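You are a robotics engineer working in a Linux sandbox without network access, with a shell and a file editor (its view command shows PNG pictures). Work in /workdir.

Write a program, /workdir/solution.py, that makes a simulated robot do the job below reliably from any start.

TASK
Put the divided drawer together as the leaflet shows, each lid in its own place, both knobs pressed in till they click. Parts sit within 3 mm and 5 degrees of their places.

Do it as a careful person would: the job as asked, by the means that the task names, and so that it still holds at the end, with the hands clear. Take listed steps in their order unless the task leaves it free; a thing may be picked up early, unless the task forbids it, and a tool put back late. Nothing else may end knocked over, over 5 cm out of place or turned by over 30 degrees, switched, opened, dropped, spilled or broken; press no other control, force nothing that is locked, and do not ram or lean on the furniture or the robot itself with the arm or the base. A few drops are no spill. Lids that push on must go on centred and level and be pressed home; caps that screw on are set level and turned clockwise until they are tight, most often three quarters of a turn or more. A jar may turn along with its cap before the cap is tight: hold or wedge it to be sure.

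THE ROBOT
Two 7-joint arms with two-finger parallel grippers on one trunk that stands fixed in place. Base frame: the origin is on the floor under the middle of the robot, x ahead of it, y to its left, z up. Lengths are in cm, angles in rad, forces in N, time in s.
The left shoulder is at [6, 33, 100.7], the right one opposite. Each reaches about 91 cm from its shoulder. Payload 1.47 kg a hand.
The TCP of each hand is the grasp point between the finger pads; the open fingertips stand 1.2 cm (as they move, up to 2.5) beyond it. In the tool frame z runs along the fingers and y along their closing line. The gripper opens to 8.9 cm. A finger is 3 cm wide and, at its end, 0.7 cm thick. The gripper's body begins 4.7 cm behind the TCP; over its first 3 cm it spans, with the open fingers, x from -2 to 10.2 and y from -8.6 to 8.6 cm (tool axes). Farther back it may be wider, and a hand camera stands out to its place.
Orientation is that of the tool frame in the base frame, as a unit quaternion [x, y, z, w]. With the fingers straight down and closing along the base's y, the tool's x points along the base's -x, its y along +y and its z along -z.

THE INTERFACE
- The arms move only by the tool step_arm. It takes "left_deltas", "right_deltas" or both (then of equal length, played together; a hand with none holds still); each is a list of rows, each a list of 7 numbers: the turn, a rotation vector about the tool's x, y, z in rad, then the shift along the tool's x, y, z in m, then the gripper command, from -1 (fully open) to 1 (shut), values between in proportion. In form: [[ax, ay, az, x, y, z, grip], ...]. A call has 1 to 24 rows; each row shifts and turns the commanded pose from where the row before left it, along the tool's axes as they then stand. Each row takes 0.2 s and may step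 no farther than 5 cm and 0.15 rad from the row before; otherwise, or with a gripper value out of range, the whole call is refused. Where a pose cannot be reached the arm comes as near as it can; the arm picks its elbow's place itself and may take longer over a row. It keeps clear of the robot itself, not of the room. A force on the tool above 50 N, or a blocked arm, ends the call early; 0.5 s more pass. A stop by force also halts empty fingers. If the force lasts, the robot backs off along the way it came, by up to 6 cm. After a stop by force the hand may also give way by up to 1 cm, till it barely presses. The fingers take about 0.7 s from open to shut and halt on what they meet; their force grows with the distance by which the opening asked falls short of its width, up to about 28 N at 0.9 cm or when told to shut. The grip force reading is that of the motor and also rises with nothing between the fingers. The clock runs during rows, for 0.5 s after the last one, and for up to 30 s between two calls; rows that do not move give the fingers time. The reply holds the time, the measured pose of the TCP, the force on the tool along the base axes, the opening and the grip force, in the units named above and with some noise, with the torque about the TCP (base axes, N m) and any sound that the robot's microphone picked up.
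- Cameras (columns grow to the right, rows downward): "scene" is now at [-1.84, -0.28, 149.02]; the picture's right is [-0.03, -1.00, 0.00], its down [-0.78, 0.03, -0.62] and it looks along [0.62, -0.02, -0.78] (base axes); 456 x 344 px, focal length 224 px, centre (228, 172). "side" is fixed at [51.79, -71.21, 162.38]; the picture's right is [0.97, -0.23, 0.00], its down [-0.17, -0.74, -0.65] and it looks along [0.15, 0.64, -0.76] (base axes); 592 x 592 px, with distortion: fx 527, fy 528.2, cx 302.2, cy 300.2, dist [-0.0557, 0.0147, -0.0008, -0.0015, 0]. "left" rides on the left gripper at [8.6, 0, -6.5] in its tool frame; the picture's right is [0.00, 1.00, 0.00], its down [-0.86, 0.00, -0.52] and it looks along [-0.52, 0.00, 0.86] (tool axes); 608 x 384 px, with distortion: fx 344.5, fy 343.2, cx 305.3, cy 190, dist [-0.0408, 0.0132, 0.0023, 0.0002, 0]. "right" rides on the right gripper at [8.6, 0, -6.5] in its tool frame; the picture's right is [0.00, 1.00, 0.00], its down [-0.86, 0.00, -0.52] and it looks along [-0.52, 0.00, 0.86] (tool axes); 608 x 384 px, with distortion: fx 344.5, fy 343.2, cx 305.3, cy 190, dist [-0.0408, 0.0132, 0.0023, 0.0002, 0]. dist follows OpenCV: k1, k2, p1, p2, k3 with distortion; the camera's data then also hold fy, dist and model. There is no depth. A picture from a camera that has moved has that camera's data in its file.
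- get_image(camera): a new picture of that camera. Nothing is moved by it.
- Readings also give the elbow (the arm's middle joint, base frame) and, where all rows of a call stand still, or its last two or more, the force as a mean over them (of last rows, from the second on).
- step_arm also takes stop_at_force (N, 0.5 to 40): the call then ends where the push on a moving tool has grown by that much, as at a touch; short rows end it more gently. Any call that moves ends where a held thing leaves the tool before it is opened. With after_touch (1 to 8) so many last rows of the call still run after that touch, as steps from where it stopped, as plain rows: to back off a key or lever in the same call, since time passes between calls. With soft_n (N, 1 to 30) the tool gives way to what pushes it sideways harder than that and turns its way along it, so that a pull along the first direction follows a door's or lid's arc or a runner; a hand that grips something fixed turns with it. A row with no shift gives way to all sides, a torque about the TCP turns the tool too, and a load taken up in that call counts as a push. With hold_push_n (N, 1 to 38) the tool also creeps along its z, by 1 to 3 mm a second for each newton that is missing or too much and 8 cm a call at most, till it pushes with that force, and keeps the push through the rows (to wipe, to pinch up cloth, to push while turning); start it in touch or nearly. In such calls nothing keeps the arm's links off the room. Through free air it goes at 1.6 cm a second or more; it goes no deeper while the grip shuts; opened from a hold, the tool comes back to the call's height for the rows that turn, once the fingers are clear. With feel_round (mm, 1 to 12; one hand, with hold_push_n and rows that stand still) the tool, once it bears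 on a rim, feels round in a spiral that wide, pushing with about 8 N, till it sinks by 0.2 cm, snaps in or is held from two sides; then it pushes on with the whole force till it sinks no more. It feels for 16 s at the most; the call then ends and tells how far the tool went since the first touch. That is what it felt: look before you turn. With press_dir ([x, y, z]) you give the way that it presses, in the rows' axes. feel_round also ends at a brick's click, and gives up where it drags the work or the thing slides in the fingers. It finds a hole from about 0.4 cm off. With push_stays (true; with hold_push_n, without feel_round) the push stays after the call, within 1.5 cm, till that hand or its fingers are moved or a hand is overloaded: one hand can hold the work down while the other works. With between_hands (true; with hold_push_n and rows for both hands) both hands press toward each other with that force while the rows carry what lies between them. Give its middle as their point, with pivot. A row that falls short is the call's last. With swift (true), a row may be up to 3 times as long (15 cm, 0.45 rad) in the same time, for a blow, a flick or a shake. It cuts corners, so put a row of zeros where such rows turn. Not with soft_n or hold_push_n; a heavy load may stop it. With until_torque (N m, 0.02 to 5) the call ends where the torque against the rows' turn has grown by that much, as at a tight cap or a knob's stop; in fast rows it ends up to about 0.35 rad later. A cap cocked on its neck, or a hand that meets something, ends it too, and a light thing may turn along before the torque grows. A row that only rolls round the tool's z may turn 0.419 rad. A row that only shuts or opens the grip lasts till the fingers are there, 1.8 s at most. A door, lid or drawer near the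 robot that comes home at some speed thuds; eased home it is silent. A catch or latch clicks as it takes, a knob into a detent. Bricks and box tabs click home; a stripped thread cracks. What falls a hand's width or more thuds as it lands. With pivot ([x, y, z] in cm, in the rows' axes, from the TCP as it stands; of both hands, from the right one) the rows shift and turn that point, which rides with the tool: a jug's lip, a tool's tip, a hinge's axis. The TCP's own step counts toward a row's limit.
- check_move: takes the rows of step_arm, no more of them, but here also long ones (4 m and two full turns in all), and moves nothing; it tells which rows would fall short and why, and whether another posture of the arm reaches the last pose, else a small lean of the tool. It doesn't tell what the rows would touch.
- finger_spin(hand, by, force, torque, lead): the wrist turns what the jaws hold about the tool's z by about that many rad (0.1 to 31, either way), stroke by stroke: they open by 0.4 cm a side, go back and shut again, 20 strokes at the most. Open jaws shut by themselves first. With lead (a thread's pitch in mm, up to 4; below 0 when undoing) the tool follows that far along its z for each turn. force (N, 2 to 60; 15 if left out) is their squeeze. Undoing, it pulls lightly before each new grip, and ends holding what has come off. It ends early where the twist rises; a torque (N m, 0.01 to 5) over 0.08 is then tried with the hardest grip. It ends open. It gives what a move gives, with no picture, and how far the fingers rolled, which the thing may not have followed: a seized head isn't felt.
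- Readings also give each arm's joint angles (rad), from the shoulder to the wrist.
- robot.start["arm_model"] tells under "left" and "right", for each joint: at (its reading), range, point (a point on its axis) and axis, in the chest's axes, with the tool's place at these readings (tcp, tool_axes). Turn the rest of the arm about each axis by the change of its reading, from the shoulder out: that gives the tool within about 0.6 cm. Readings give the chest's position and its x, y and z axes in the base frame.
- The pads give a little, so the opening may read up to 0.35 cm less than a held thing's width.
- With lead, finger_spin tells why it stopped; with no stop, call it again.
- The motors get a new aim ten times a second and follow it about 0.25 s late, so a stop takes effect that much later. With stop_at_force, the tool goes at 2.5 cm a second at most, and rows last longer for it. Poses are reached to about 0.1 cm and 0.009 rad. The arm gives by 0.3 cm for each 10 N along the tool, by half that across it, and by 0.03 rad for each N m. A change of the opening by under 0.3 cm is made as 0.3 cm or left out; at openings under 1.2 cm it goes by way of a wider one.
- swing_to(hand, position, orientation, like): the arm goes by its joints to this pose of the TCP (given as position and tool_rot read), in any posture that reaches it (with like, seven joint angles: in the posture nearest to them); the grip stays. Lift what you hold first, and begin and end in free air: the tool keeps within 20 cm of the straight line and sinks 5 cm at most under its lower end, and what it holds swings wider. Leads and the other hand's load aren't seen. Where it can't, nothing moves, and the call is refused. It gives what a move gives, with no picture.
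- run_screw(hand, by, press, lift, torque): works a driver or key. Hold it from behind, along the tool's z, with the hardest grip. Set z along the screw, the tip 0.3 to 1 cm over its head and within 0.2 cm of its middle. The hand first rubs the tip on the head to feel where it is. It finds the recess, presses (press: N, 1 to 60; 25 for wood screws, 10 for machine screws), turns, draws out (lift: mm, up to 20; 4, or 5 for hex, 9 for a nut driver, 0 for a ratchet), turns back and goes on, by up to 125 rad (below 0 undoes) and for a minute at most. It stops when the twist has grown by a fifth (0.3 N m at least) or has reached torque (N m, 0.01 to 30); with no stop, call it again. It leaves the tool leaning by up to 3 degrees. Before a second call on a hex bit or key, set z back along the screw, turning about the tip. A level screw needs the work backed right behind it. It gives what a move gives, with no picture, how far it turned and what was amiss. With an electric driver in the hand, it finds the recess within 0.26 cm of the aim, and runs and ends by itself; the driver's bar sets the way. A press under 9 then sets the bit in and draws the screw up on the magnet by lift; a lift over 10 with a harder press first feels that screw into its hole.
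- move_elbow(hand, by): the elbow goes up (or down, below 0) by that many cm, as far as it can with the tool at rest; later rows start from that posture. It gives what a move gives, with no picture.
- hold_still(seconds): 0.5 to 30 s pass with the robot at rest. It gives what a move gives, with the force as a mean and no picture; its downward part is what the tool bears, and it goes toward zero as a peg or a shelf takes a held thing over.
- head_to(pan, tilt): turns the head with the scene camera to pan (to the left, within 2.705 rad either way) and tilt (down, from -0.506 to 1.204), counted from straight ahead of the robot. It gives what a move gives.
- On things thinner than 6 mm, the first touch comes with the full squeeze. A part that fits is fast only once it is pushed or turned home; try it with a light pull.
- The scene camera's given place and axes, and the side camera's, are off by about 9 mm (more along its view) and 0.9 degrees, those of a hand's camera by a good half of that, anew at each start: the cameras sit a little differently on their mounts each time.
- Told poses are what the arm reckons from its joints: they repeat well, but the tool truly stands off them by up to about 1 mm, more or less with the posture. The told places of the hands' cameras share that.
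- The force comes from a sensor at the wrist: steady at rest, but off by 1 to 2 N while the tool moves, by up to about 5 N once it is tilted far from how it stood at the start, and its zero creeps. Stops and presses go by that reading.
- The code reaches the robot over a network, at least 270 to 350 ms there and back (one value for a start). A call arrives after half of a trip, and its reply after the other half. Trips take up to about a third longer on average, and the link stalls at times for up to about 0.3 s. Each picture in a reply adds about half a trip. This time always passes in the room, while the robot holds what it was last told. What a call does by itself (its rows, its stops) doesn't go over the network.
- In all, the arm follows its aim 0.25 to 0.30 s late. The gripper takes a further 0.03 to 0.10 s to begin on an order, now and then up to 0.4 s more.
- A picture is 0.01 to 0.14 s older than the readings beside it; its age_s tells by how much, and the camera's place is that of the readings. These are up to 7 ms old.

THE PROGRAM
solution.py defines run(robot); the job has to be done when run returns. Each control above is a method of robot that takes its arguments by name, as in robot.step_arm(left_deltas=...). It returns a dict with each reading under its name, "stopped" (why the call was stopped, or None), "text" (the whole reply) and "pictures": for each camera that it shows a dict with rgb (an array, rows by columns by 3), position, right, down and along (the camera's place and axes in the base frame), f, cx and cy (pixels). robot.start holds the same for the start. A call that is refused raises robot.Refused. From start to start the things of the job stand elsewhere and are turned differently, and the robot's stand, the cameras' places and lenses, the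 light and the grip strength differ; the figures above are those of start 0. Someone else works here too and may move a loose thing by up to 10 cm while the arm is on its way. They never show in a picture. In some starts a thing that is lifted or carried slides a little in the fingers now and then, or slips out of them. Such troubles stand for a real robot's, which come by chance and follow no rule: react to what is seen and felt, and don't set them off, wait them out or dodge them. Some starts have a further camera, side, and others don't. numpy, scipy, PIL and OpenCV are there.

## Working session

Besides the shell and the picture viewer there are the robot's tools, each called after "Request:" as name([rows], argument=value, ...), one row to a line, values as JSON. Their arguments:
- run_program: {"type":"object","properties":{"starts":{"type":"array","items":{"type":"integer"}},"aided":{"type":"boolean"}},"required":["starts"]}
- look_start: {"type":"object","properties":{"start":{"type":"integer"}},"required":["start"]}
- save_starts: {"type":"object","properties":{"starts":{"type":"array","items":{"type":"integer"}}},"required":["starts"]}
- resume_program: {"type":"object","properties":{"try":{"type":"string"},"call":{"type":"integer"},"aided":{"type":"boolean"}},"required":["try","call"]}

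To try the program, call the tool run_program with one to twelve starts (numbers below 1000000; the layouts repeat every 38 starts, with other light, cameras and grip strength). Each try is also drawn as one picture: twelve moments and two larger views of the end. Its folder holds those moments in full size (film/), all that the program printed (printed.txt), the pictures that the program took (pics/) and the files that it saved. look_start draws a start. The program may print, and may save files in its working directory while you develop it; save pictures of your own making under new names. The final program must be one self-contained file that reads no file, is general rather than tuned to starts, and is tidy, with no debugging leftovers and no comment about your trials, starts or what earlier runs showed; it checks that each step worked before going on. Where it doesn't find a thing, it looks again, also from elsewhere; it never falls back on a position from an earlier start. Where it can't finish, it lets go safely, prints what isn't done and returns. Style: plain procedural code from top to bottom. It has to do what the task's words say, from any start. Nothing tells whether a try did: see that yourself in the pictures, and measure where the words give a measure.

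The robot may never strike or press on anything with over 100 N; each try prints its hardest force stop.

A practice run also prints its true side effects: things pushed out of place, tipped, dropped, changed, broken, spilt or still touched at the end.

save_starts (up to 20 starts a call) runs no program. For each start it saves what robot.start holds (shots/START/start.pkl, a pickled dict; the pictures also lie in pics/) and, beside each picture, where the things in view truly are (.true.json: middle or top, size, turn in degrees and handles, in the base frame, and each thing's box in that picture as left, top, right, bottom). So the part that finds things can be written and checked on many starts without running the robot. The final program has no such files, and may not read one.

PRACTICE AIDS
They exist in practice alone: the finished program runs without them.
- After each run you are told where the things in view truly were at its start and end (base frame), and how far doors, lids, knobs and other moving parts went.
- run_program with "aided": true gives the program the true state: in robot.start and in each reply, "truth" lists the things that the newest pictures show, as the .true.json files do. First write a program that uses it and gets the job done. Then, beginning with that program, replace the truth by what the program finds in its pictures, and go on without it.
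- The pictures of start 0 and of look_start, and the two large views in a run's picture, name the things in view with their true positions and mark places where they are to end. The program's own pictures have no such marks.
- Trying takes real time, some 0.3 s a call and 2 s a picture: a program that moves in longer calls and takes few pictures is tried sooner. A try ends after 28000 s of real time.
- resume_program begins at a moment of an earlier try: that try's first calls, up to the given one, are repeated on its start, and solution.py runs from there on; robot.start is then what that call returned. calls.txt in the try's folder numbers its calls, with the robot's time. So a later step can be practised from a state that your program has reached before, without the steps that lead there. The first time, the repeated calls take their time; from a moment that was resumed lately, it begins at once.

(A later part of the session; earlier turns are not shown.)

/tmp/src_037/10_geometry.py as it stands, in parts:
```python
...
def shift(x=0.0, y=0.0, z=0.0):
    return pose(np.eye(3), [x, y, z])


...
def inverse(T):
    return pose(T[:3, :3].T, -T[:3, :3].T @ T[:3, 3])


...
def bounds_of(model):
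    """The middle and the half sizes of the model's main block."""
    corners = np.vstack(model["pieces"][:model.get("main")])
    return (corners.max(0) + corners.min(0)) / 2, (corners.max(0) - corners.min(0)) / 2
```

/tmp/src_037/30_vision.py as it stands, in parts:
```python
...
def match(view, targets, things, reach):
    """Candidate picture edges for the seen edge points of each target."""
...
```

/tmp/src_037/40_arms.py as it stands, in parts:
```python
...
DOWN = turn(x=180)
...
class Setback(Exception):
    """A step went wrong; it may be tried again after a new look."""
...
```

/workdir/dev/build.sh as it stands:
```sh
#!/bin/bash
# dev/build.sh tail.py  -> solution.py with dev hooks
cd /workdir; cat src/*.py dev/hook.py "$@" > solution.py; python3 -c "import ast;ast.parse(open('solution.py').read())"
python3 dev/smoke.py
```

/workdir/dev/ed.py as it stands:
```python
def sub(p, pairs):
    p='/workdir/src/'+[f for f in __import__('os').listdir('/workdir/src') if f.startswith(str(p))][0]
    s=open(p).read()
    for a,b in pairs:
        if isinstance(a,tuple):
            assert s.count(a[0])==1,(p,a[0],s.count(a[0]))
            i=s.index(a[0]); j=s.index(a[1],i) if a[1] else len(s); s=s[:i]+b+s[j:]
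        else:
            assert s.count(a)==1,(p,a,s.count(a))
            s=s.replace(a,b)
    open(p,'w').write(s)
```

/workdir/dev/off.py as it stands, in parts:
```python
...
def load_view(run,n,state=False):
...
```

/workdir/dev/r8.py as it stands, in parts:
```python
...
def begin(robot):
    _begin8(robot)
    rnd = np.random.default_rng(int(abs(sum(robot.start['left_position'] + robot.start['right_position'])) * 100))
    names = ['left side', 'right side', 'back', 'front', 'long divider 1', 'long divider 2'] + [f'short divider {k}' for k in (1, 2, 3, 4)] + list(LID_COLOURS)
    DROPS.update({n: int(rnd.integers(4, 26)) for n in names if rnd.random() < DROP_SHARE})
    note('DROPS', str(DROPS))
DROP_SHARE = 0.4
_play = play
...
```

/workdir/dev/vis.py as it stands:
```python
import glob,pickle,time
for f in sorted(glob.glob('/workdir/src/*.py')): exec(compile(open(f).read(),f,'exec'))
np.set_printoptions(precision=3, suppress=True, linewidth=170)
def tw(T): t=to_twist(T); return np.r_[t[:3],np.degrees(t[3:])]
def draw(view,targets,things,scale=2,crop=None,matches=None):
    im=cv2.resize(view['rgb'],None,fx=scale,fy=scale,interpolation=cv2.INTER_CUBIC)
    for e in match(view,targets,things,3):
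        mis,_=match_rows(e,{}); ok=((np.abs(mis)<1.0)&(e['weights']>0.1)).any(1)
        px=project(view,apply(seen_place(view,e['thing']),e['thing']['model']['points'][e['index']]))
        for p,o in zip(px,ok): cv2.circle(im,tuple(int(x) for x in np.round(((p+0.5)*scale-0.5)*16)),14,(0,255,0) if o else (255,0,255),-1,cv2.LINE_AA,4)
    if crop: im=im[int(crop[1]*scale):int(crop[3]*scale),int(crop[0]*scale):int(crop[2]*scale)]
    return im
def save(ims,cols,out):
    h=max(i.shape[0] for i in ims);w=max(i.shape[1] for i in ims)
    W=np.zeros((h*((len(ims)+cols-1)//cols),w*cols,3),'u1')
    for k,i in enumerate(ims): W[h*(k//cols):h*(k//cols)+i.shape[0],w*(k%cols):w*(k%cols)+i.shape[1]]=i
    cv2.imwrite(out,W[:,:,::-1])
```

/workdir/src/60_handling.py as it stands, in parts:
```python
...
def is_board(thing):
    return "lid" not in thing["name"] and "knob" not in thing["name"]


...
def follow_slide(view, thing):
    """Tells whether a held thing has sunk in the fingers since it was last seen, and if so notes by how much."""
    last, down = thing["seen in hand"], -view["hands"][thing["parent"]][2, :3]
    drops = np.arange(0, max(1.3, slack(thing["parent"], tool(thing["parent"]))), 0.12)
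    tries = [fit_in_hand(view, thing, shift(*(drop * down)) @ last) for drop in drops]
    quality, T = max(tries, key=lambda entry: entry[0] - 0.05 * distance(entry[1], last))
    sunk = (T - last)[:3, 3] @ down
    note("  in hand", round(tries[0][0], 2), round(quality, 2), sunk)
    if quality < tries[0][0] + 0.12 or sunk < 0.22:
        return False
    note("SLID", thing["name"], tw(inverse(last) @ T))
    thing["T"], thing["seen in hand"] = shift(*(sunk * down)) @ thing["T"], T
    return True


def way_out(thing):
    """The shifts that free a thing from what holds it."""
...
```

View /workdir/v/a.png

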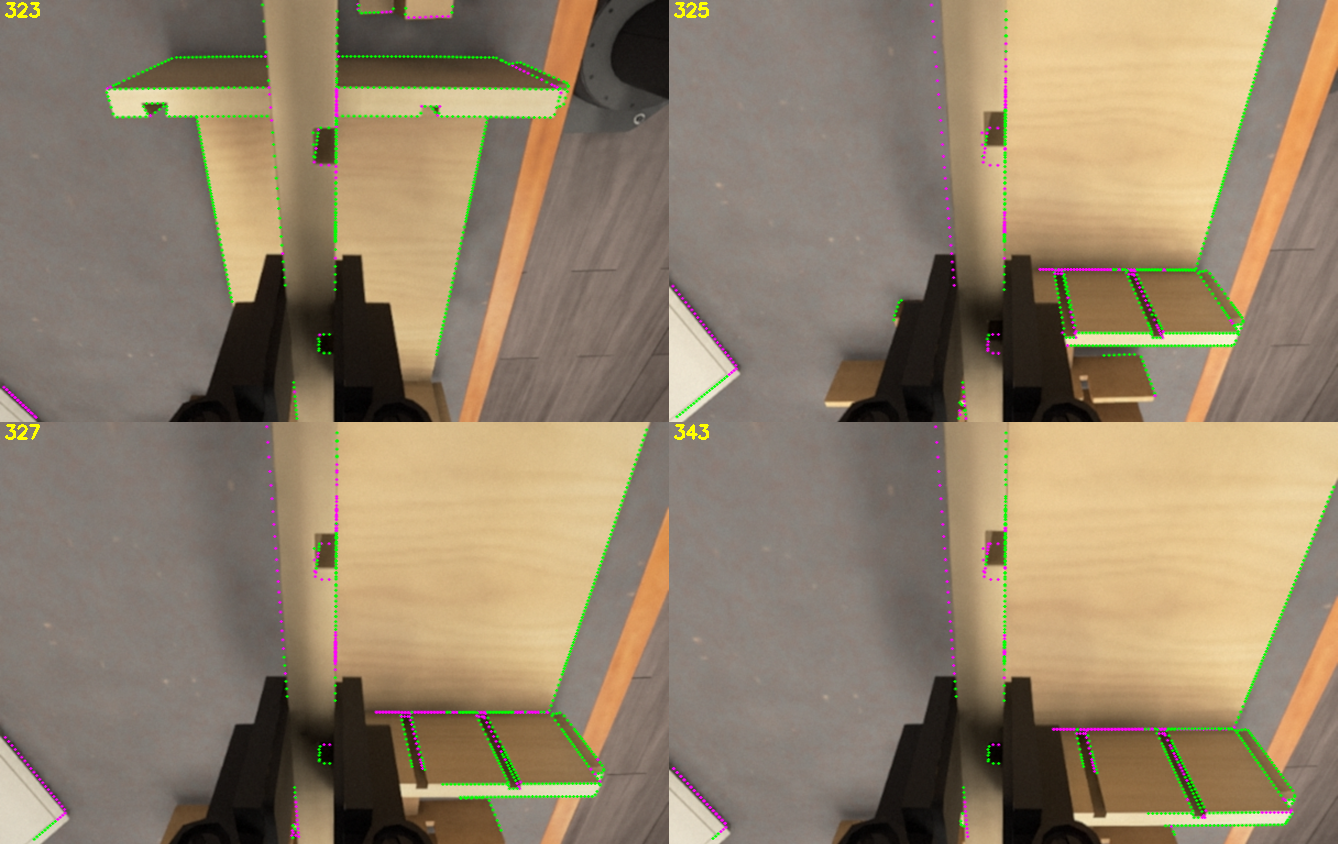

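```bash
cd /workdir; python3 - <<'E'
import glob,re,collections
cnt=collections.Counter()
for d in sorted(glob.glob('runs/029*')+glob.glob('runs/032*')+glob.glob('runs/037*')+glob.glob('runs/039*')):
    L=open(d+'/log.txt').read().split('\n'); put=None; prev=None
    for i,l in enumerate(L):
        m=re.match(r'\[\d+\] PUT (?!DOWN)(.*?) (left|right) ([\d.]+) \[\s*(\S+)\s+(\S+)\s+(\S+)\s+(\S+)\s+(\S+)\s+(\S+)\s*\]',l)
        if m:
            put=m; name=m.group(1)
            if 'lid' not in name and 'knob' not in name:
                cnt[(re.sub(r' \d','',name), abs(float(m.group(4)))>1.6)]+=1
        if 'SLID' in l and put and 'lid' not in l.split('SLID')[1]:
            nxt=next((x for x in L[i+1:] if 'in hand' in x),'')
            if abs(float(put.group(4)))>1.6: print(d[5:],put.group(1),put.group(4),'|',L[i-1].split('hand')[1],'|',nxt.split('hand')[-1])
            cnt['slid',abs(float(put.group(4)))>1.6]+=1
print(sorted(cnt.items(),key=str))
E
```

```text
039_start437 back 2.5 |  0.45 0.71 0.38 |  0.69 0.75 0.378
[(('back', False), 36), (('back', True), 1), (('front', False), 39), (('left side', False), 38), (('long divider', False), 70), (('right side', False), 35), (('short divider', False), 148), (('slid', False), 50), (('slid', True), 1)]
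```

```bash
cd /workdir; python3 - <<'E'
exec(open('/workdir/dev/ed.py').read())
sub(60,[('''    """Tells whether a held thing has sunk in the fingers since it was last seen, and if so notes by how much."""
''','''    """Tells whether a held thing has sunk in the fingers since it was last seen, and if so notes by how much.

    A board that is held off its middle turns as it sinks, and has to be taken anew.
    """
'''),
('''    thing["T"], thing["seen in hand"] = shift(*(sunk * down)) @ thing["T"], T
''','''    thing["T"], thing["seen in hand"] = shift(*(sunk * down)) @ thing["T"], T
    if is_board(thing) and abs(inverse(T)[0, 3] - bounds_of(thing["model"])[0][0]) > 1.5:
        thing["ready"] = False
        raise Setback(f"the {thing['name']} has turned in the fingers")
''')])
s=open('/workdir/dev/r8.py').read().replace('DROP_SHARE = 0.4','DROP_SHARE = 0.22').replace('rnd.integers(4, 26)','rnd.integers(6, 22)')
open('/workdir/dev/r8.py','w').write(s)
E
cat dev/r0.py; dev/build.sh dev/r8.py
```

```text
UNDEFINED k in top
smoke ok
```

Request:
run_program(starts=[420,422,424,425,427,428,429,430,431,432])

```text
start 420: the program ran to its end; ended at 2160 s after 997 calls; force stops 0; side effects: none; picture: runs/040_start420/film.png
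truly, at the start (base frame, cm): drawer bottom middle [63.7, 2.1, 74.5], turned 122.0 degrees; left drawer side middle [62.7, 28.5, 78.1], turned -90.0 degrees; right drawer side middle [65.7, -16.5, 78.1], turned -90.0 degrees; drawer back middle [62.0, 42.0, 77.6], turned 0.0 degrees; oak drawer front middle [62.0, 47.0, 78.1], turned 0.0 degrees; long divider middle [62.0, 37.5, 76.6], turned 0.0 degrees; long divider middle [62.0, 33.0, 76.6], turned 0.0 degrees; short divider middle [65.0, -21.0, 76.6], turned 0.0 degrees; short divider middle [65.0, -25.5, 76.6], turned 0.0 degrees; short divider middle [65.0, -30.0, 76.6], turned 0.0 degrees; short divider middle [65.0, -34.5, 76.6], turned 0.0 degrees; walnut lid middle [55.1, -42.7, 75.3], turned 47.0 degrees; maple lid middle [72.0, -45.9, 75.3], turned -22.0 degrees; cherry lid middle [47.9, -25.0, 75.3], turned -100.0 degrees; walnut knob middle [48.1, -7.9, 76.9], turned -90.0 degrees; walnut knob middle [48.1, -13.1, 76.9], turned -90.0 degrees
truly, at the end (base frame, cm): drawer bottom middle [53.7, 10.3, 74.5], turned 91.0 degrees; left drawer side middle [53.6, 23.5, 77.5], turned -89.0 degrees; right drawer side middle [53.4, -3.0, 77.5], turned -89.0 degrees; drawer back middle [60.9, 10.4, 78.0], turned -90.0 degrees; oak drawer front middle [44.4, 10.2, 77.5], turned -90.0 degrees; long divider middle [55.4, 10.3, 77.0], turned -90.0 degrees; long divider middle [50.2, 10.3, 77.0], turned -90.0 degrees; short divider middle [52.9, 18.1, 77.0], turned -179.0 degrees; short divider middle [52.8, 12.9, 77.0], turned 1.0 degrees; short divider middle [52.8, 7.7, 77.0], turned 1.0 degrees; short divider middle [52.7, 2.5, 77.0], turned 1.0 degrees; walnut lid middle [55.1, -42.7, 75.3], turned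 47.0 degrees; maple lid middle [78.8, -26.1, 75.3], turned 55.0 degrees; cherry lid middle [47.9, -25.0, 75.3], turned -100.0 degrees; walnut knob middle [48.1, -7.9, 76.9], turned -90.0 degrees; walnut knob middle [48.1, -13.1, 76.9], turned -90.0 degrees
Not finished: the fingers met something at the maple lid. Not in place: left knob, right knob, walnut lid, maple lid, cherry lid.

start 422: the program ran to its end; ended at 2556 s after 1126 calls; force stops 0; side effects: none; picture: runs/040_start422/film.png
truly, at the start (base frame, cm): drawer bottom middle [67.1, 12.2, 74.5], turned 173.0 degrees; left drawer side middle [67.7, 28.5, 78.1], turned -90.0 degrees; right drawer side middle [70.7, -16.5, 78.1], turned -90.0 degrees; drawer back middle [67.0, 42.0, 77.6], turned 0.0 degrees; oak drawer front middle [67.0, 47.0, 78.1], turned 0.0 degrees; long divider middle [67.0, 37.5, 76.6], turned 0.0 degrees; long divider middle [67.0, 33.0, 76.6], turned 0.0 degrees; short divider middle [70.0, -21.0, 76.6], turned 0.0 degrees; short divider middle [70.0, -25.5, 76.6], turned 0.0 degrees; short divider middle [70.0, -30.0, 76.6], turned 0.0 degrees; short divider middle [70.0, -34.5, 76.6], turned 0.0 degrees; walnut lid middle [74.9, -43.3, 75.3], turned 6.0 degrees; maple lid middle [55.7, -23.8, 75.3], turned -139.0 degrees; cherry lid middle [64.0, -10.2, 75.3], turned 28.0 degrees; walnut knob middle [53.1, -7.9, 76.9], turned -90.0 degrees; walnut knob middle [53.1, -13.1, 76.9], turned -90.0 degrees
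truly, at the end (base frame, cm): drawer bottom middle [69.2, 10.3, 74.5], turned 90.0 degrees; left drawer side middle [69.5, 23.6, 77.5], turned -90.0 degrees; right drawer side middle [69.5, -2.9, 77.5], turned -90.0 degrees; drawer back middle [76.9, 10.3, 78.0], turned -90.0 degrees; oak drawer front middle [60.3, 10.3, 77.5], turned -90.0 degrees; long divider middle [71.4, 10.3, 77.0], turned -90.0 degrees; long divider middle [66.2, 10.3, 77.0], turned -90.0 degrees; short divider middle [68.8, 18.1, 77.0], turned 0.0 degrees; short divider middle [68.8, 12.9, 77.0], turned 0.0 degrees; short divider middle [68.8, 7.7, 77.0], turned 0.0 degrees; short divider middle [68.8, 2.5, 77.0], turned 0.0 degrees; walnut lid middle [68.8, 15.5, 79.6], turned 0.0 degrees; maple lid middle [68.8, 10.3, 79.6], turned 180.0 degrees; cherry lid middle [68.8, 5.1, 79.6], turned 0.0 degrees; walnut knob middle [58.6, 5.1, 77.8], turned -90.0 degrees; walnut knob middle [58.6, 15.5, 77.8], turned -90.0 degrees
The drawer is put together.

start 424: the program ran to its end; ended at 1843 s after 866 calls; force stops 0; side effects: none; picture: runs/040_start424/film.png
truly, at the start (base frame, cm): drawer bottom middle [62.4, 5.2, 74.5], turned 150.0 degrees; left drawer side middle [67.7, 28.5, 78.1], turned -90.0 degrees; right drawer side middle [70.7, -16.5, 78.1], turned -90.0 degrees; drawer back middle [67.0, 42.0, 77.6], turned 0.0 degrees; oak drawer front middle [67.0, 47.0, 78.1], turned 0.0 degrees; long divider middle [67.0, 37.5, 76.6], turned 0.0 degrees; long divider middle [67.0, 33.0, 76.6], turned 0.0 degrees; short divider middle [70.0, -21.0, 76.6], turned 0.0 degrees; short divider middle [70.0, -25.5, 76.6], turned 0.0 degrees; short divider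 middle [70.0, -30.0, 76.6], turned 0.0 degrees; short divider middle [70.0, -34.5, 76.6], turned 0.0 degrees; walnut lid middle [55.9, -38.8, 75.3], turned -104.0 degrees; maple lid middle [75.4, -40.8, 75.3], turned -161.0 degrees; cherry lid middle [56.0, -20.8, 75.3], turned -61.0 degrees; walnut knob middle [53.1, -7.9, 76.9], turned -90.0 degrees; walnut knob middle [53.1, -13.1, 76.9], turned -90.0 degrees
truly, at the end (base frame, cm): drawer bottom middle [69.6, 10.3, 74.5], turned 90.0 degrees; left drawer side middle [69.9, 23.5, 77.5], turned -90.0 degrees; right drawer side middle [69.9, -3.0, 77.5], turned -90.0 degrees; drawer back middle [77.3, 10.2, 78.0], turned -90.0 degrees; oak drawer front middle [60.7, 10.3, 77.5], turned -90.0 degrees; long divider middle [71.8, 10.3, 77.0], turned -90.0 degrees; long divider middle [66.6, 10.3, 77.0], turned -90.0 degrees; short divider middle [69.2, 18.1, 77.0], turned 0.0 degrees; short divider middle [69.2, 12.9, 77.0], turned 0.0 degrees; short divider middle [69.2, 7.7, 77.0], turned 0.0 degrees; short divider middle [69.2, 2.5, 77.0], turned 0.0 degrees; walnut lid middle [69.2, 15.5, 79.6], turned -90.0 degrees; maple lid middle [69.2, 10.2, 79.6], turned 180.0 degrees; cherry lid middle [69.2, 5.1, 79.6], turned -90.0 degrees; walnut knob middle [59.0, 5.1, 77.8], turned -90.0 degrees; walnut knob middle [59.0, 15.5, 77.8], turned -90.0 degrees
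The drawer is put together.

start 425: the program ran to its end; ended at 1591 s after 766 calls; force stops 0; side effects: none; picture: runs/040_start425/film.png
truly, at the start (base frame, cm): drawer bottom middle [55.1, 2.4, 74.5], turned 124.0 degrees; left drawer side middle [62.7, 23.5, 78.1], turned -90.0 degrees; right drawer side middle [65.7, -21.5, 78.1], turned -90.0 degrees; drawer back middle [62.0, 37.0, 77.6], turned 0.0 degrees; oak drawer front middle [62.0, 42.0, 78.1], turned 0.0 degrees; long divider middle [62.0, 32.5, 76.6], turned 0.0 degrees; long divider middle [62.0, 28.0, 76.6], turned 0.0 degrees; short divider middle [65.0, -26.0, 76.6], turned 0.0 degrees; short divider middle [65.0, -30.5, 76.6], turned 0.0 degrees; short divider middle [65.0, -35.0, 76.6], turned 0.0 degrees; short divider middle [65.0, -39.5, 76.6], turned 0.0 degrees; walnut lid middle [64.4, -51.2, 75.3], turned -74.0 degrees; maple lid middle [47.3, -33.5, 75.3], turned 67.0 degrees; cherry lid middle [77.0, 6.7, 75.3], turned 78.0 degrees; walnut knob middle [48.1, -12.9, 76.9], turned -90.0 degrees; walnut knob middle [48.1, -18.1, 76.9], turned -90.0 degrees
truly, at the end (base frame, cm): drawer bottom middle [64.4, 5.4, 74.5], turned 89.0 degrees; left drawer side middle [64.8, 18.6, 77.5], turned -91.0 degrees; right drawer side middle [64.6, -7.9, 77.5], turned -91.0 degrees; drawer back middle [72.1, 5.3, 78.0], turned -91.0 degrees; oak drawer front middle [55.4, 5.5, 77.5], turned -91.0 degrees; long divider middle [66.6, 5.4, 77.0], turned -91.0 degrees; long divider middle [61.4, 5.4, 77.0], turned -91.0 degrees; short divider middle [64.1, 13.2, 77.0], turned -1.0 degrees; short divider middle [64.0, 8.0, 77.0], turned -1.0 degrees; short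 divider middle [64.0, 2.8, 77.0], turned -1.0 degrees; short divider middle [63.9, -2.4, 77.0], turned -1.0 degrees; walnut lid middle [64.1, 10.6, 79.6], turned -91.0 degrees; maple lid middle [64.0, 5.4, 79.6], turned 90.0 degrees; cherry lid middle [63.9, 0.2, 79.6], turned 90.0 degrees; walnut knob middle [53.7, 0.3, 77.8], turned -91.0 degrees; walnut knob middle [53.9, 10.7, 77.8], turned -91.0 degrees
The drawer is put together.

start 427: the program ran to its end; ended at 1902 s after 889 calls; force stops 0; side effects: none; picture: runs/040_start427/film.png
truly, at the start (base frame, cm): drawer bottom middle [62.3, 8.3, 74.5], turned -164.0 degrees; left drawer side middle [62.7, 23.5, 78.1], turned -90.0 degrees; right drawer side middle [65.7, -21.5, 78.1], turned -90.0 degrees; drawer back middle [62.0, 37.0, 77.6], turned 0.0 degrees; oak drawer front middle [62.0, 42.0, 78.1], turned 0.0 degrees; long divider middle [62.0, 32.5, 76.6], turned 0.0 degrees; long divider middle [62.0, 28.0, 76.6], turned 0.0 degrees; short divider middle [65.0, -26.0, 76.6], turned 0.0 degrees; short divider middle [65.0, -30.5, 76.6], turned 0.0 degrees; short divider middle [65.0, -35.0, 76.6], turned 0.0 degrees; short divider middle [65.0, -39.5, 76.6], turned 0.0 degrees; walnut lid middle [50.4, -41.9, 75.3], turned -124.0 degrees; maple lid middle [70.3, -13.3, 75.3], turned 76.0 degrees; cherry lid middle [60.1, -48.7, 75.3], turned 18.0 degrees; walnut knob middle [48.1, -12.9, 76.9], turned -90.0 degrees; walnut knob middle [48.1, -18.1, 76.9], turned -90.0 degrees
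truly, at the end (base frame, cm): drawer bottom middle [64.5, 5.5, 74.5], turned 91.0 degrees; left drawer side middle [64.6, 18.8, 77.5], turned -89.0 degrees; right drawer side middle [65.1, -7.7, 77.5], turned -89.0 degrees; drawer back middle [72.2, 5.7, 78.0], turned -89.0 degrees; oak drawer front middle [55.6, 5.4, 77.5], turned -89.0 degrees; long divider middle [66.7, 5.6, 77.0], turned -89.0 degrees; long divider middle [61.5, 5.5, 77.0], turned -89.0 degrees; short divider middle [64.0, 13.3, 77.0], turned 1.0 degrees; short divider middle [64.1, 8.1, 77.0], turned 1.0 degrees; short divider middle [64.2, 2.9, 77.0], turned 1.0 degrees; short divider middle [64.3, -2.3, 77.0], turned 1.0 degrees; walnut lid middle [64.0, 10.7, 79.6], turned -89.0 degrees; maple lid middle [64.1, 5.5, 79.6], turned 91.0 degrees; cherry lid middle [64.3, 0.3, 79.6], turned -89.0 degrees; walnut knob middle [54.0, 0.2, 77.8], turned -89.0 degrees; walnut knob middle [53.8, 10.6, 77.8], turned -89.0 degrees
The drawer is put together.

start 428: the program ran to its end; ended at 1649 s after 786 calls; force stops 0; side effects: none; picture: runs/040_start428/film.png
truly, at the start (base frame, cm): drawer bottom middle [70.2, 1.9, 74.5], turned -99.0 degrees; left drawer side middle [62.7, 23.5, 78.1], turned -90.0 degrees; right drawer side middle [65.7, -21.5, 78.1], turned -90.0 degrees; drawer back middle [62.0, 37.0, 77.6], turned 0.0 degrees; oak drawer front middle [62.0, 42.0, 78.1], turned 0.0 degrees; long divider middle [62.0, 32.5, 76.6], turned 0.0 degrees; long divider middle [62.0, 28.0, 76.6], turned 0.0 degrees; short divider middle [65.0, -26.0, 76.6], turned 0.0 degrees; short divider middle [65.0, -30.5, 76.6], turned 0.0 degrees; short divider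 middle [65.0, -35.0, 76.6], turned 0.0 degrees; short divider middle [65.0, -39.5, 76.6], turned 0.0 degrees; walnut lid middle [47.9, -33.2, 75.3], turned -73.0 degrees; maple lid middle [71.8, -48.8, 75.3], turned -16.0 degrees; cherry lid middle [53.9, -46.8, 75.3], turned 152.0 degrees; walnut knob middle [48.1, -12.9, 76.9], turned -90.0 degrees; walnut knob middle [48.1, -18.1, 76.9], turned -90.0 degrees
truly, at the end (base frame, cm): drawer bottom middle [54.0, 5.3, 74.5], turned -89.0 degrees; left drawer side middle [53.8, 18.6, 77.5], turned -89.0 degrees; right drawer side middle [54.2, -8.0, 77.5], turned -89.0 degrees; drawer back middle [61.4, 5.4, 78.0], turned -89.0 degrees; oak drawer front middle [44.7, 5.1, 77.5], turned -89.0 degrees; long divider middle [55.9, 5.3, 77.0], turned -89.0 degrees; long divider middle [50.7, 5.2, 77.0], turned 91.0 degrees; short divider middle [53.2, 13.0, 77.0], turned 1.0 degrees; short divider middle [53.3, 7.9, 77.0], turned 1.0 degrees; short divider middle [53.3, 2.7, 77.0], turned 1.0 degrees; short divider middle [53.4, -2.6, 77.0], turned 1.0 degrees; walnut lid middle [47.9, -33.2, 75.3], turned -73.0 degrees; maple lid middle [58.8, -13.6, 75.3], turned 159.0 degrees; cherry lid middle [53.9, -46.8, 75.3], turned 152.0 degrees; walnut knob middle [48.1, -12.9, 76.9], turned -90.0 degrees; walnut knob middle [48.1, -18.1, 76.9], turned -90.0 degrees
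Not finished: the fingers met something at the maple lid. Not in place: left knob, right knob, walnut lid, maple lid, cherry lid.

start 429: the program ran to its end; ended at 1802 s after 880 calls; force stops 0; side effects: none; picture: runs/040_start429/film.png
truly, at the start (base frame, cm): drawer bottom middle [67.6, -5.8, 74.5], turned 93.0 degrees; left drawer side middle [62.7, 23.5, 78.1], turned -90.0 degrees; right drawer side middle [65.7, -21.5, 78.1], turned -90.0 degrees; drawer back middle [62.0, 37.0, 77.6], turned 0.0 degrees; oak drawer front middle [62.0, 42.0, 78.1], turned 0.0 degrees; long divider middle [62.0, 32.5, 76.6], turned 0.0 degrees; long divider middle [62.0, 28.0, 76.6], turned 0.0 degrees; short divider middle [65.0, -26.0, 76.6], turned 0.0 degrees; short divider middle [65.0, -30.5, 76.6], turned 0.0 degrees; short divider middle [65.0, -35.0, 76.6], turned 0.0 degrees; short divider middle [65.0, -39.5, 76.6], turned 0.0 degrees; walnut lid middle [49.5, -35.0, 75.3], turned 11.0 degrees; maple lid middle [50.9, -44.7, 75.3], turned -121.0 degrees; cherry lid middle [48.6, -4.3, 75.3], turned -118.0 degrees; walnut knob middle [48.1, -12.9, 76.9], turned -90.0 degrees; walnut knob middle [48.1, -18.1, 76.9], turned -90.0 degrees
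truly, at the end (base frame, cm): drawer bottom middle [64.0, 6.1, 74.5], turned 90.0 degrees; left drawer side middle [64.3, 19.4, 77.5], turned -90.0 degrees; right drawer side middle [64.2, -7.2, 77.5], turned -91.0 degrees; drawer back middle [71.6, 6.0, 78.0], turned -90.0 degrees; oak drawer front middle [55.0, 6.2, 77.5], turned -90.0 degrees; long divider middle [66.2, 6.1, 77.0], turned -90.0 degrees; long divider middle [61.0, 6.1, 77.0], turned -90.0 degrees; short divider middle [63.6, 13.9, 77.0], turned 0.0 degrees; short divider middle [63.6, 8.7, 77.0], turned 180.0 degrees; short divider middle [63.6, 3.5, 77.0], turned 0.0 degrees; short divider middle [63.5, -1.7, 77.0], turned 0.0 degrees; walnut lid middle [63.6, 11.3, 79.6], turned 0.0 degrees; maple lid middle [63.6, 6.1, 79.6], turned -90.0 degrees; cherry lid middle [63.5, 0.9, 79.6], turned -180.0 degrees; walnut knob middle [53.3, 1.0, 77.8], turned -90.0 degrees; walnut knob middle [53.4, 11.4, 77.8], turned -90.0 degrees
The drawer is put together.

start 430: the program ran to its end; ended at 1890 s after 897 calls; force stops 0; side effects: none; picture: runs/040_start430/film.png
truly, at the start (base frame, cm): drawer bottom middle [54.3, 15.6, 74.5], turned 6.0 degrees; left drawer side middle [47.7, 28.5, 78.1], turned -90.0 degrees; right drawer side middle [50.7, -16.5, 78.1], turned -90.0 degrees; drawer back middle [47.0, 42.0, 77.6], turned 0.0 degrees; oak drawer front middle [47.0, 47.0, 78.1], turned 0.0 degrees; long divider middle [47.0, 37.5, 76.6], turned 0.0 degrees; long divider middle [47.0, 33.0, 76.6], turned 0.0 degrees; short divider middle [50.0, -21.0, 76.6], turned 0.0 degrees; short divider middle [50.0, -25.5, 76.6], turned 0.0 degrees; short divider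 middle [50.0, -30.0, 76.6], turned 0.0 degrees; short divider middle [50.0, -34.5, 76.6], turned 0.0 degrees; walnut lid middle [35.5, -25.6, 75.3], turned 115.0 degrees; maple lid middle [35.7, -39.1, 75.3], turned 173.0 degrees; cherry lid middle [45.9, -47.2, 75.3], turned 149.0 degrees; walnut knob middle [33.1, -7.9, 76.9], turned -90.0 degrees; walnut knob middle [33.1, -13.1, 76.9], turned -90.0 degrees
truly, at the end (base frame, cm): drawer bottom middle [49.5, 10.3, 74.5], turned -91.0 degrees; left drawer side middle [50.0, 23.5, 77.5], turned -91.0 degrees; right drawer side middle [49.6, -3.0, 77.5], turned -91.0 degrees; drawer back middle [57.2, 10.2, 78.0], turned -91.0 degrees; oak drawer front middle [40.5, 10.4, 77.5], turned -91.0 degrees; long divider middle [51.7, 10.3, 77.0], turned -91.0 degrees; long divider middle [46.5, 10.3, 77.0], turned -91.0 degrees; short divider middle [49.2, 18.1, 77.0], turned -1.0 degrees; short divider middle [49.1, 12.9, 77.0], turned -1.0 degrees; short divider middle [49.0, 7.7, 77.0], turned -1.0 degrees; short divider middle [49.0, 2.5, 77.0], turned -1.0 degrees; walnut lid middle [49.1, 15.5, 79.6], turned 179.0 degrees; maple lid middle [49.1, 10.3, 79.6], turned -91.0 degrees; cherry lid middle [49.0, 5.2, 79.6], turned -1.0 degrees; walnut knob middle [38.8, 5.3, 77.8], turned -91.0 degrees; walnut knob middle [38.9, 15.7, 77.8], turned -91.0 degrees
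The drawer is put together.

start 431: the program ran to its end; ended at 1996 s after 974 calls; force stops 0; side effects: none; picture: runs/040_start431/film.png
truly, at the start (base frame, cm): drawer bottom middle [76.3, 5.4, 74.5], turned -71.0 degrees; left drawer side middle [67.7, 28.5, 78.1], turned -90.0 degrees; right drawer side middle [70.7, -16.5, 78.1], turned -90.0 degrees; drawer back middle [67.0, 42.0, 77.6], turned 0.0 degrees; oak drawer front middle [67.0, 47.0, 78.1], turned 0.0 degrees; long divider middle [67.0, 37.5, 76.6], turned 0.0 degrees; long divider middle [67.0, 33.0, 76.6], turned 0.0 degrees; short divider middle [70.0, -21.0, 76.6], turned 0.0 degrees; short divider middle [70.0, -25.5, 76.6], turned 0.0 degrees; short divider middle [70.0, -30.0, 76.6], turned 0.0 degrees; short divider middle [70.0, -34.5, 76.6], turned 0.0 degrees; walnut lid middle [55.6, -31.8, 75.3], turned 154.0 degrees; maple lid middle [60.8, -43.0, 75.3], turned -98.0 degrees; cherry lid middle [59.3, 16.0, 75.3], turned -84.0 degrees; walnut knob middle [53.1, -7.9, 76.9], turned -90.0 degrees; walnut knob middle [53.1, -13.1, 76.9], turned -90.0 degrees
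truly, at the end (base frame, cm): drawer bottom middle [69.4, 10.2, 74.5], turned -89.0 degrees; left drawer side middle [69.5, 23.5, 77.5], turned -89.0 degrees; right drawer side middle [69.8, -3.0, 77.5], turned -89.0 degrees; drawer back middle [77.0, 10.3, 78.0], turned -89.0 degrees; oak drawer front middle [60.5, 10.1, 77.5], turned -89.0 degrees; long divider middle [71.6, 10.3, 77.0], turned -89.0 degrees; long divider middle [66.4, 10.2, 77.0], turned -89.0 degrees; short divider middle [68.9, 18.0, 77.0], turned 1.0 degrees; short divider middle [68.9, 12.8, 77.0], turned 1.0 degrees; short divider middle [69.0, 7.6, 77.0], turned 1.0 degrees; short divider middle [69.0, 2.4, 77.0], turned 1.0 degrees; walnut lid middle [68.9, 15.5, 79.6], turned -179.0 degrees; maple lid middle [69.0, 10.2, 79.6], turned -89.0 degrees; cherry lid middle [69.0, 5.0, 79.6], turned -89.0 degrees; walnut knob middle [58.9, 4.9, 77.8], turned -89.0 degrees; walnut knob middle [58.7, 15.3, 77.8], turned -89.0 degrees
The drawer is put together.

start 432: the program ran to its end; ended at 1756 s after 852 calls; force stops 0; side effects: none; picture: runs/040_start432/film.png
truly, at the start (base frame, cm): drawer bottom middle [62.6, 8.3, 74.5], turned 80.0 degrees; left drawer side middle [62.7, 28.5, 78.1], turned -90.0 degrees; right drawer side middle [65.7, -16.5, 78.1], turned -90.0 degrees; drawer back middle [62.0, 42.0, 77.6], turned 0.0 degrees; oak drawer front middle [62.0, 47.0, 78.1], turned 0.0 degrees; long divider middle [62.0, 37.5, 76.6], turned 0.0 degrees; long divider middle [62.0, 33.0, 76.6], turned 0.0 degrees; short divider middle [65.0, -21.0, 76.6], turned 0.0 degrees; short divider middle [65.0, -25.5, 76.6], turned 0.0 degrees; short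 divider middle [65.0, -30.0, 76.6], turned 0.0 degrees; short divider middle [65.0, -34.5, 76.6], turned 0.0 degrees; walnut lid middle [47.3, -24.8, 75.3], turned 8.0 degrees; maple lid middle [47.2, -44.9, 75.3], turned -38.0 degrees; cherry lid middle [50.6, -34.9, 75.3], turned 96.0 degrees; walnut knob middle [48.1, -7.9, 76.9], turned -90.0 degrees; walnut knob middle [48.1, -13.1, 76.9], turned -90.0 degrees
truly, at the end (base frame, cm): drawer bottom middle [64.1, 10.5, 74.5], turned 92.0 degrees; left drawer side middle [63.9, 23.8, 77.5], turned -88.0 degrees; right drawer side middle [64.9, -2.7, 77.5], turned -88.0 degrees; drawer back middle [71.8, 10.8, 78.0], turned -88.0 degrees; oak drawer front middle [55.2, 10.3, 77.5], turned -88.0 degrees; long divider middle [66.3, 10.6, 77.0], turned -88.0 degrees; long divider middle [61.1, 10.4, 77.0], turned -88.0 degrees; short divider middle [63.4, 18.3, 77.0], turned 2.0 degrees; short divider middle [63.6, 13.1, 77.0], turned 2.0 degrees; short divider middle [63.8, 7.9, 77.0], turned 2.0 degrees; short divider middle [64.0, 2.8, 77.0], turned 2.0 degrees; walnut lid middle [63.6, 15.7, 79.6], turned 2.0 degrees; maple lid middle [63.7, 10.6, 79.6], turned -88.0 degrees; cherry lid middle [63.9, 5.3, 79.6], turned 92.0 degrees; walnut knob middle [53.7, 5.0, 77.8], turned -88.0 degrees; walnut knob middle [53.3, 15.4, 77.8], turned -88.0 degrees
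The drawer is put together.
```

```bash
cd /workdir; for d in runs/040_*; do echo == $d $(grep -cE "DROPPED" $d/log.txt) drops $(grep -c SETBACK $d/log.txt) setbacks $(grep -c "DRAW OUT" $d/log.txt) draws; done; for s in 420 428; do echo == $s; sed -n '/DROPPED maple/,$p' runs/040_start$s/log.txt | grep -vE "fallen\?|find drawer" | cut -c1-170 | head -24; done; grep -n -A34 "^def spot_things" src/50_survey.py
```

```text
== runs/040_start420 3 drops 13 setbacks 0 draws
== runs/040_start422 4 drops 6 setbacks 0 draws
== runs/040_start424 0 drops 1 setbacks 0 draws
== runs/040_start425 0 drops 0 setbacks 0 draws
== runs/040_start427 1 drops 2 setbacks 0 draws
== runs/040_start428 2 drops 9 setbacks 0 draws
== runs/040_start429 2 drops 2 setbacks 0 draws
== runs/040_start430 1 drops 4 setbacks 0 draws
== runs/040_start431 6 drops 6 setbacks 0 draws
== runs/040_start432 2 drops 2 setbacks 0 draws
== 420
[876] DROPPED maple lid [ 71.995 -19.93   82.643  -0.055  -0.27   78.581]
[877] SETBACK the right arm was stopped: the held thing left the tool
[883] spot lid 0.99 [ 78.061 -25.935  73.985   0.015   0.009  59.605] 0.72 57 149 149
[887] PUT maple lid right 2.047 [ -0.129   0.129   4.076 162.238 -67.201  14.194] [-0.55  0.    4.3   0.    0.   90.  ]
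[893] take maple lid right [-0.322  0.097 -0.002 -0.    -0.001  0.184] 0.293 0.342 140
[893] SETBACK the maple lid is not where it was
[899] spot lid 0.86 [ 78.018 -25.933  73.998  -0.001  -0.001  58.956] 0.71 45 152 152
[903] PUT maple lid right 2.041 [ -0.129   0.129   4.076 162.238 -67.201  14.194] [-0.55  0.    4.3   0.    0.   90.  ]
[909] take maple lid right [-0.315  0.08   0.    -0.     0.     0.785] 0.293 0.342 140
[909] SETBACK the maple lid is not where it was
[915] spot lid 0.84 [ 78.073 -25.87   74.002  -0.001   0.     61.132] 0.69 45 152 152
[919] PUT maple lid right 2.051 [   0.       0.183    4.076  122.049 -122.049   10.678] [-0.55  0.    4.3   0.    0.   90.  ]
[925] take maple lid right [-0.043  0.099  0.004 -0.002  0.004 -1.241] 0.259 0.217 116
[925] SETBACK the maple lid is not where it was
[931] spot lid 0.9 [ 78.043 -25.878  74.     -0.002  -0.     60.386] 0.67 45 152 152
[935] PUT maple lid right 2.051 [   0.       0.183    4.076  122.049 -122.049   10.678] [-0.55  0.    4.3   0.    0.   90.  ]
[941] take maple lid right [ 0.019  0.074  0.004 -0.001  0.004 -0.656] 0.259 0.217 116
[941] SETBACK the maple lid is not where it was
[947] spot lid 0.89 [ 78.076 -25.873  74.001  -0.002   0.     60.848] 0.62 45 152 152
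[951] PUT maple lid right 2.051 [   0.       0.183    4.076  122.049 -122.049   10.678] [-0.55  0.    4.3   0.    0.   90.  ]
[957] take maple lid right [-0.035  0.121  0.008 -0.001 -0.002 -1.351] 0.284 0.239 116
[957] SETBACK the maple lid is not where it was
[963] spot lid 0.9 [ 78.    -25.925  73.997  -0.001  -0.001  58.563] 0.64 45 152 152
[967] PUT maple lid right 2.037 [ -0.129   0.129   4.076 162.238 -67.201  14.194] [-0.55  0.    4.3   0.    0.   90.  ]
== 428
[639] DROPPED maple lid [ 65.285 -16.633  82.651   0.001   0.212  85.129]
[640] SETBACK the right arm was stopped: the held thing left the tool
[646] spot lid 0.73 [ 60.851 -15.318  74.007   0.004   0.003  51.56 ] 0.62 56 86 86
[650] PUT maple lid right 0.319 [  0.      0.      3.844 180.      0.      0.   ] [-0.55  0.    4.3   0.    0.    0.  ]
[656] take maple lid right [-0.167  0.049 -0.002 -0.008 -0.006 -1.683] 0.316 0.23 117
[659] STOP step_arm stopped in row 8 (right hand): the force on the tool changed by as much as was asked; the commanded pose now lies on the row's line, as far along as t
[660] SETBACK the fingers met something at the maple lid
[666] spot lid 0.72 [ 60.484 -15.1    74.003  -0.002  -0.     50.404] 0.64 45 132 132
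[670] PUT maple lid right 0.693 [ -0.      0.      3.844 178.46   23.495   0.   ] [-0.55  0.    4.3   0.    0.    0.  ]
[676] take maple lid right [-0.192  0.039 -0.079  0.03  -0.004 -0.864] 0.513 0.509 117
[679] STOP step_arm stopped in row 6 (right hand): the force on the tool changed by as much as was asked; the commanded pose now lies on the row's line, as far along as t
[680] SETBACK the fingers met something at the maple lid
[686] spot lid 0.79 [ 59.263 -14.6    74.     -0.002  -0.002  61.92 ] 0.62 45 126 126
[690] PUT maple lid right 0.357 [  0.      0.      3.844 180.      0.      0.   ] [-0.55  0.    4.3   0.    0.    0.  ]
[696] take maple lid right [-0.252  0.021 -0.002 -0.003 -0.006  1.101] 0.333 0.242 117
[699] STOP step_arm stopped in row 8 (right hand): the force on the tool changed by as much as was asked; the commanded pose now lies on the row's line, as far along as t
[700] SETBACK the fingers met something at the maple lid
[706] spot lid 0.72 [ 58.981 -14.401  74.006  -0.002  -0.     64.244] 0.62 45 147 147
[710] PUT maple lid right 0.374 [  0.      0.      3.844 180.      0.      0.   ] [-0.55  0.    4.3   0.    0.    0.  ]
[716] take maple lid right [-0.297  0.149 -0.009  0.003  0.    -7.471] 0.222 0.298 117
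[716] SETBACK the maple lid is not where it was
[722] spot lid 0.75 [ 58.977 -14.382  74.002  -0.002  -0.001  64.59 ] 0.73 45 147 147
[726] PUT maple lid right 0.377 [  0.      0.      3.844 180.      0.      0.   ] [-0.55  0.    4.3   0.    0.    0.  ]
[732] take maple lid right [-0.253  0.01  -0.002 -0.005 -0.011 -1.878] 0.316 0.23 117
156:def spot_things(view, kind, centre, radius, but=None):
157-    """Things of a kind that lie on the mat near `centre`, besides those already known; the best first."""
158-    model, found = model_for(kind), []
159-    yaws = dict(lid=np.arange(0, 90, 7.5), bottom=np.arange(-90, 90, 2.0), holder=np.arange(-6, 7, 3.0))[kind]
160-    spots = around(centre, radius, TABLE, 0.25)
161-    for score, T in search(view, [face_outline(model)], spots, yaws, others(but), 4 if kind == "lid" else 2):
162-        thing = body(kind, model, T)
163-        if score > 0.55:
164-            fit([view], [thing], [thing] + others(but), [(thing, ON_TABLE)], (5, 3, 2))
165-            ring = surroundings(view, thing)
166-            mat = ring[sample(wood_mask(view), ring) < 0.5] if len(ring) else ring
167-            note("spot", kind, round(score, 2), tw(thing["T"]), round(thing["support"], 2), thing["seen"], len(mat), len(ring))
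168-            bare = 0.65 if thing["support"] < 0.75 or kind == "lid" and score < 0.85 else 0.2
169-            if score > 0.7 and thing["support"] > 0.6 and len(mat) > bare * len(ring) + 10:
170-                thing["colour"] = lid_colour(view, thing, mat)
171-                found.append(thing)
172-    return found
173-
174-
175-def spot_loose(view, centre, radius):
176-    """Adds the bottom, the knobs' holder and the lids that the view shows and that are not yet known."""
177-    for kind in ("bottom", "holder"):
178-        if kind not in job.things:
179-            job.things.update({kind: thing for thing in spot_things(view, kind, centre, radius)[:1]})
180-    for lid in spot_things(view, "lid", centre, radius) if len(lids()) < 3 else []:
181-        job.things[f"lid {len(lids())}"] = lid
182-
183-
184-def lids():
185-    return [thing for name, thing in job.things.items() if "lid" in name]
186-
187-
188-def name_lids():
189-    """Gives the three woods to the lids that match them best."""
190-    found = [job.things.pop(name) for name in list(job.things) if "lid" in name]
```

```bash
cd /workdir; cat > /tmp/a.py <<'E'
exec(open('/workdir/dev/off.py').read())
ims=[]
for run,n in (('040_start420',883),('040_start420',893),('040_start428',646),('040_start428',656)):
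    v=load_view(run,n,True); ims.append(np.ascontiguousarray(v['rgb']))
save(ims,2,'/workdir/v/a.png')
E
python3 /tmp/a.py; for s in 420 422 427 430; do grep -E "DROPPED|SETBACK" runs/040_start$s/log.txt | cut -c1-110 | head -9; done
```

```text
[103] SETBACK the left arm was stopped: stopped in row 7 (left hand): the held thing left the tool; the comman
[152] SETBACK the left arm was stopped: stopped in row 16 (left hand): the held thing left the tool; the comma
[433] SETBACK the left arm was stopped: stopped in row 8 (left hand): the held thing left the tool; the comman
[529] DROPPED short divider 1 [65.115 -7.18  84.739 -0.     0.315  0.115]
[530] SETBACK the right arm was stopped: the held thing left the tool
[721] DROPPED short divider 3 [ 65.037 -29.91   84.835   0.      0.294  -0.115]
[722] SETBACK the right arm was stopped: the held thing left the tool
[876] DROPPED maple lid [ 71.995 -19.93   82.643  -0.055  -0.27   78.581]
[877] SETBACK the right arm was stopped: the held thing left the tool
[163] DROPPED left side [57.703 24.334 84.846 -0.455 -0.182 -0.336]
[164] SETBACK the left arm was stopped: the held thing left the tool
[381] DROPPED long divider 1 [ 67.029  31.15   84.749   0.316  -0.275 -21.317]
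[382] SETBACK the left arm was stopped: the held thing left the tool
[455] SETBACK the long divider 1 has turned in the fingers
[523] SETBACK the long divider 2 is not where it was
[811] DROPPED short divider 4 [ 70.    -28.083  84.818   0.688  -0.079   0.001]
[812] SETBACK the right arm was stopped: the held thing left the tool
[929] DROPPED walnut lid [ 72.755 -13.64   82.646   0.166  -0.12    3.245]
[188] SETBACK the right side is not where it was
[722] DROPPED cherry lid [49.666 -4.252 82.93   0.155 -0.06   0.777]
[723] SETBACK the right arm was stopped: the held thing left the tool
[179] DROPPED back [ 46.989  34.981  84.818   0.189  -0.154 140.846]
[180] SETBACK the left arm was stopped: the held thing left the tool
[728] SETBACK the right arm was stopped: stopped in row 11 (right hand): the held thing left the tool; the com
[756] SETBACK the right arm does not get there
[759] SETBACK the right arm was stopped: stopped in row 19 (right hand): the held thing left the tool; the com
```

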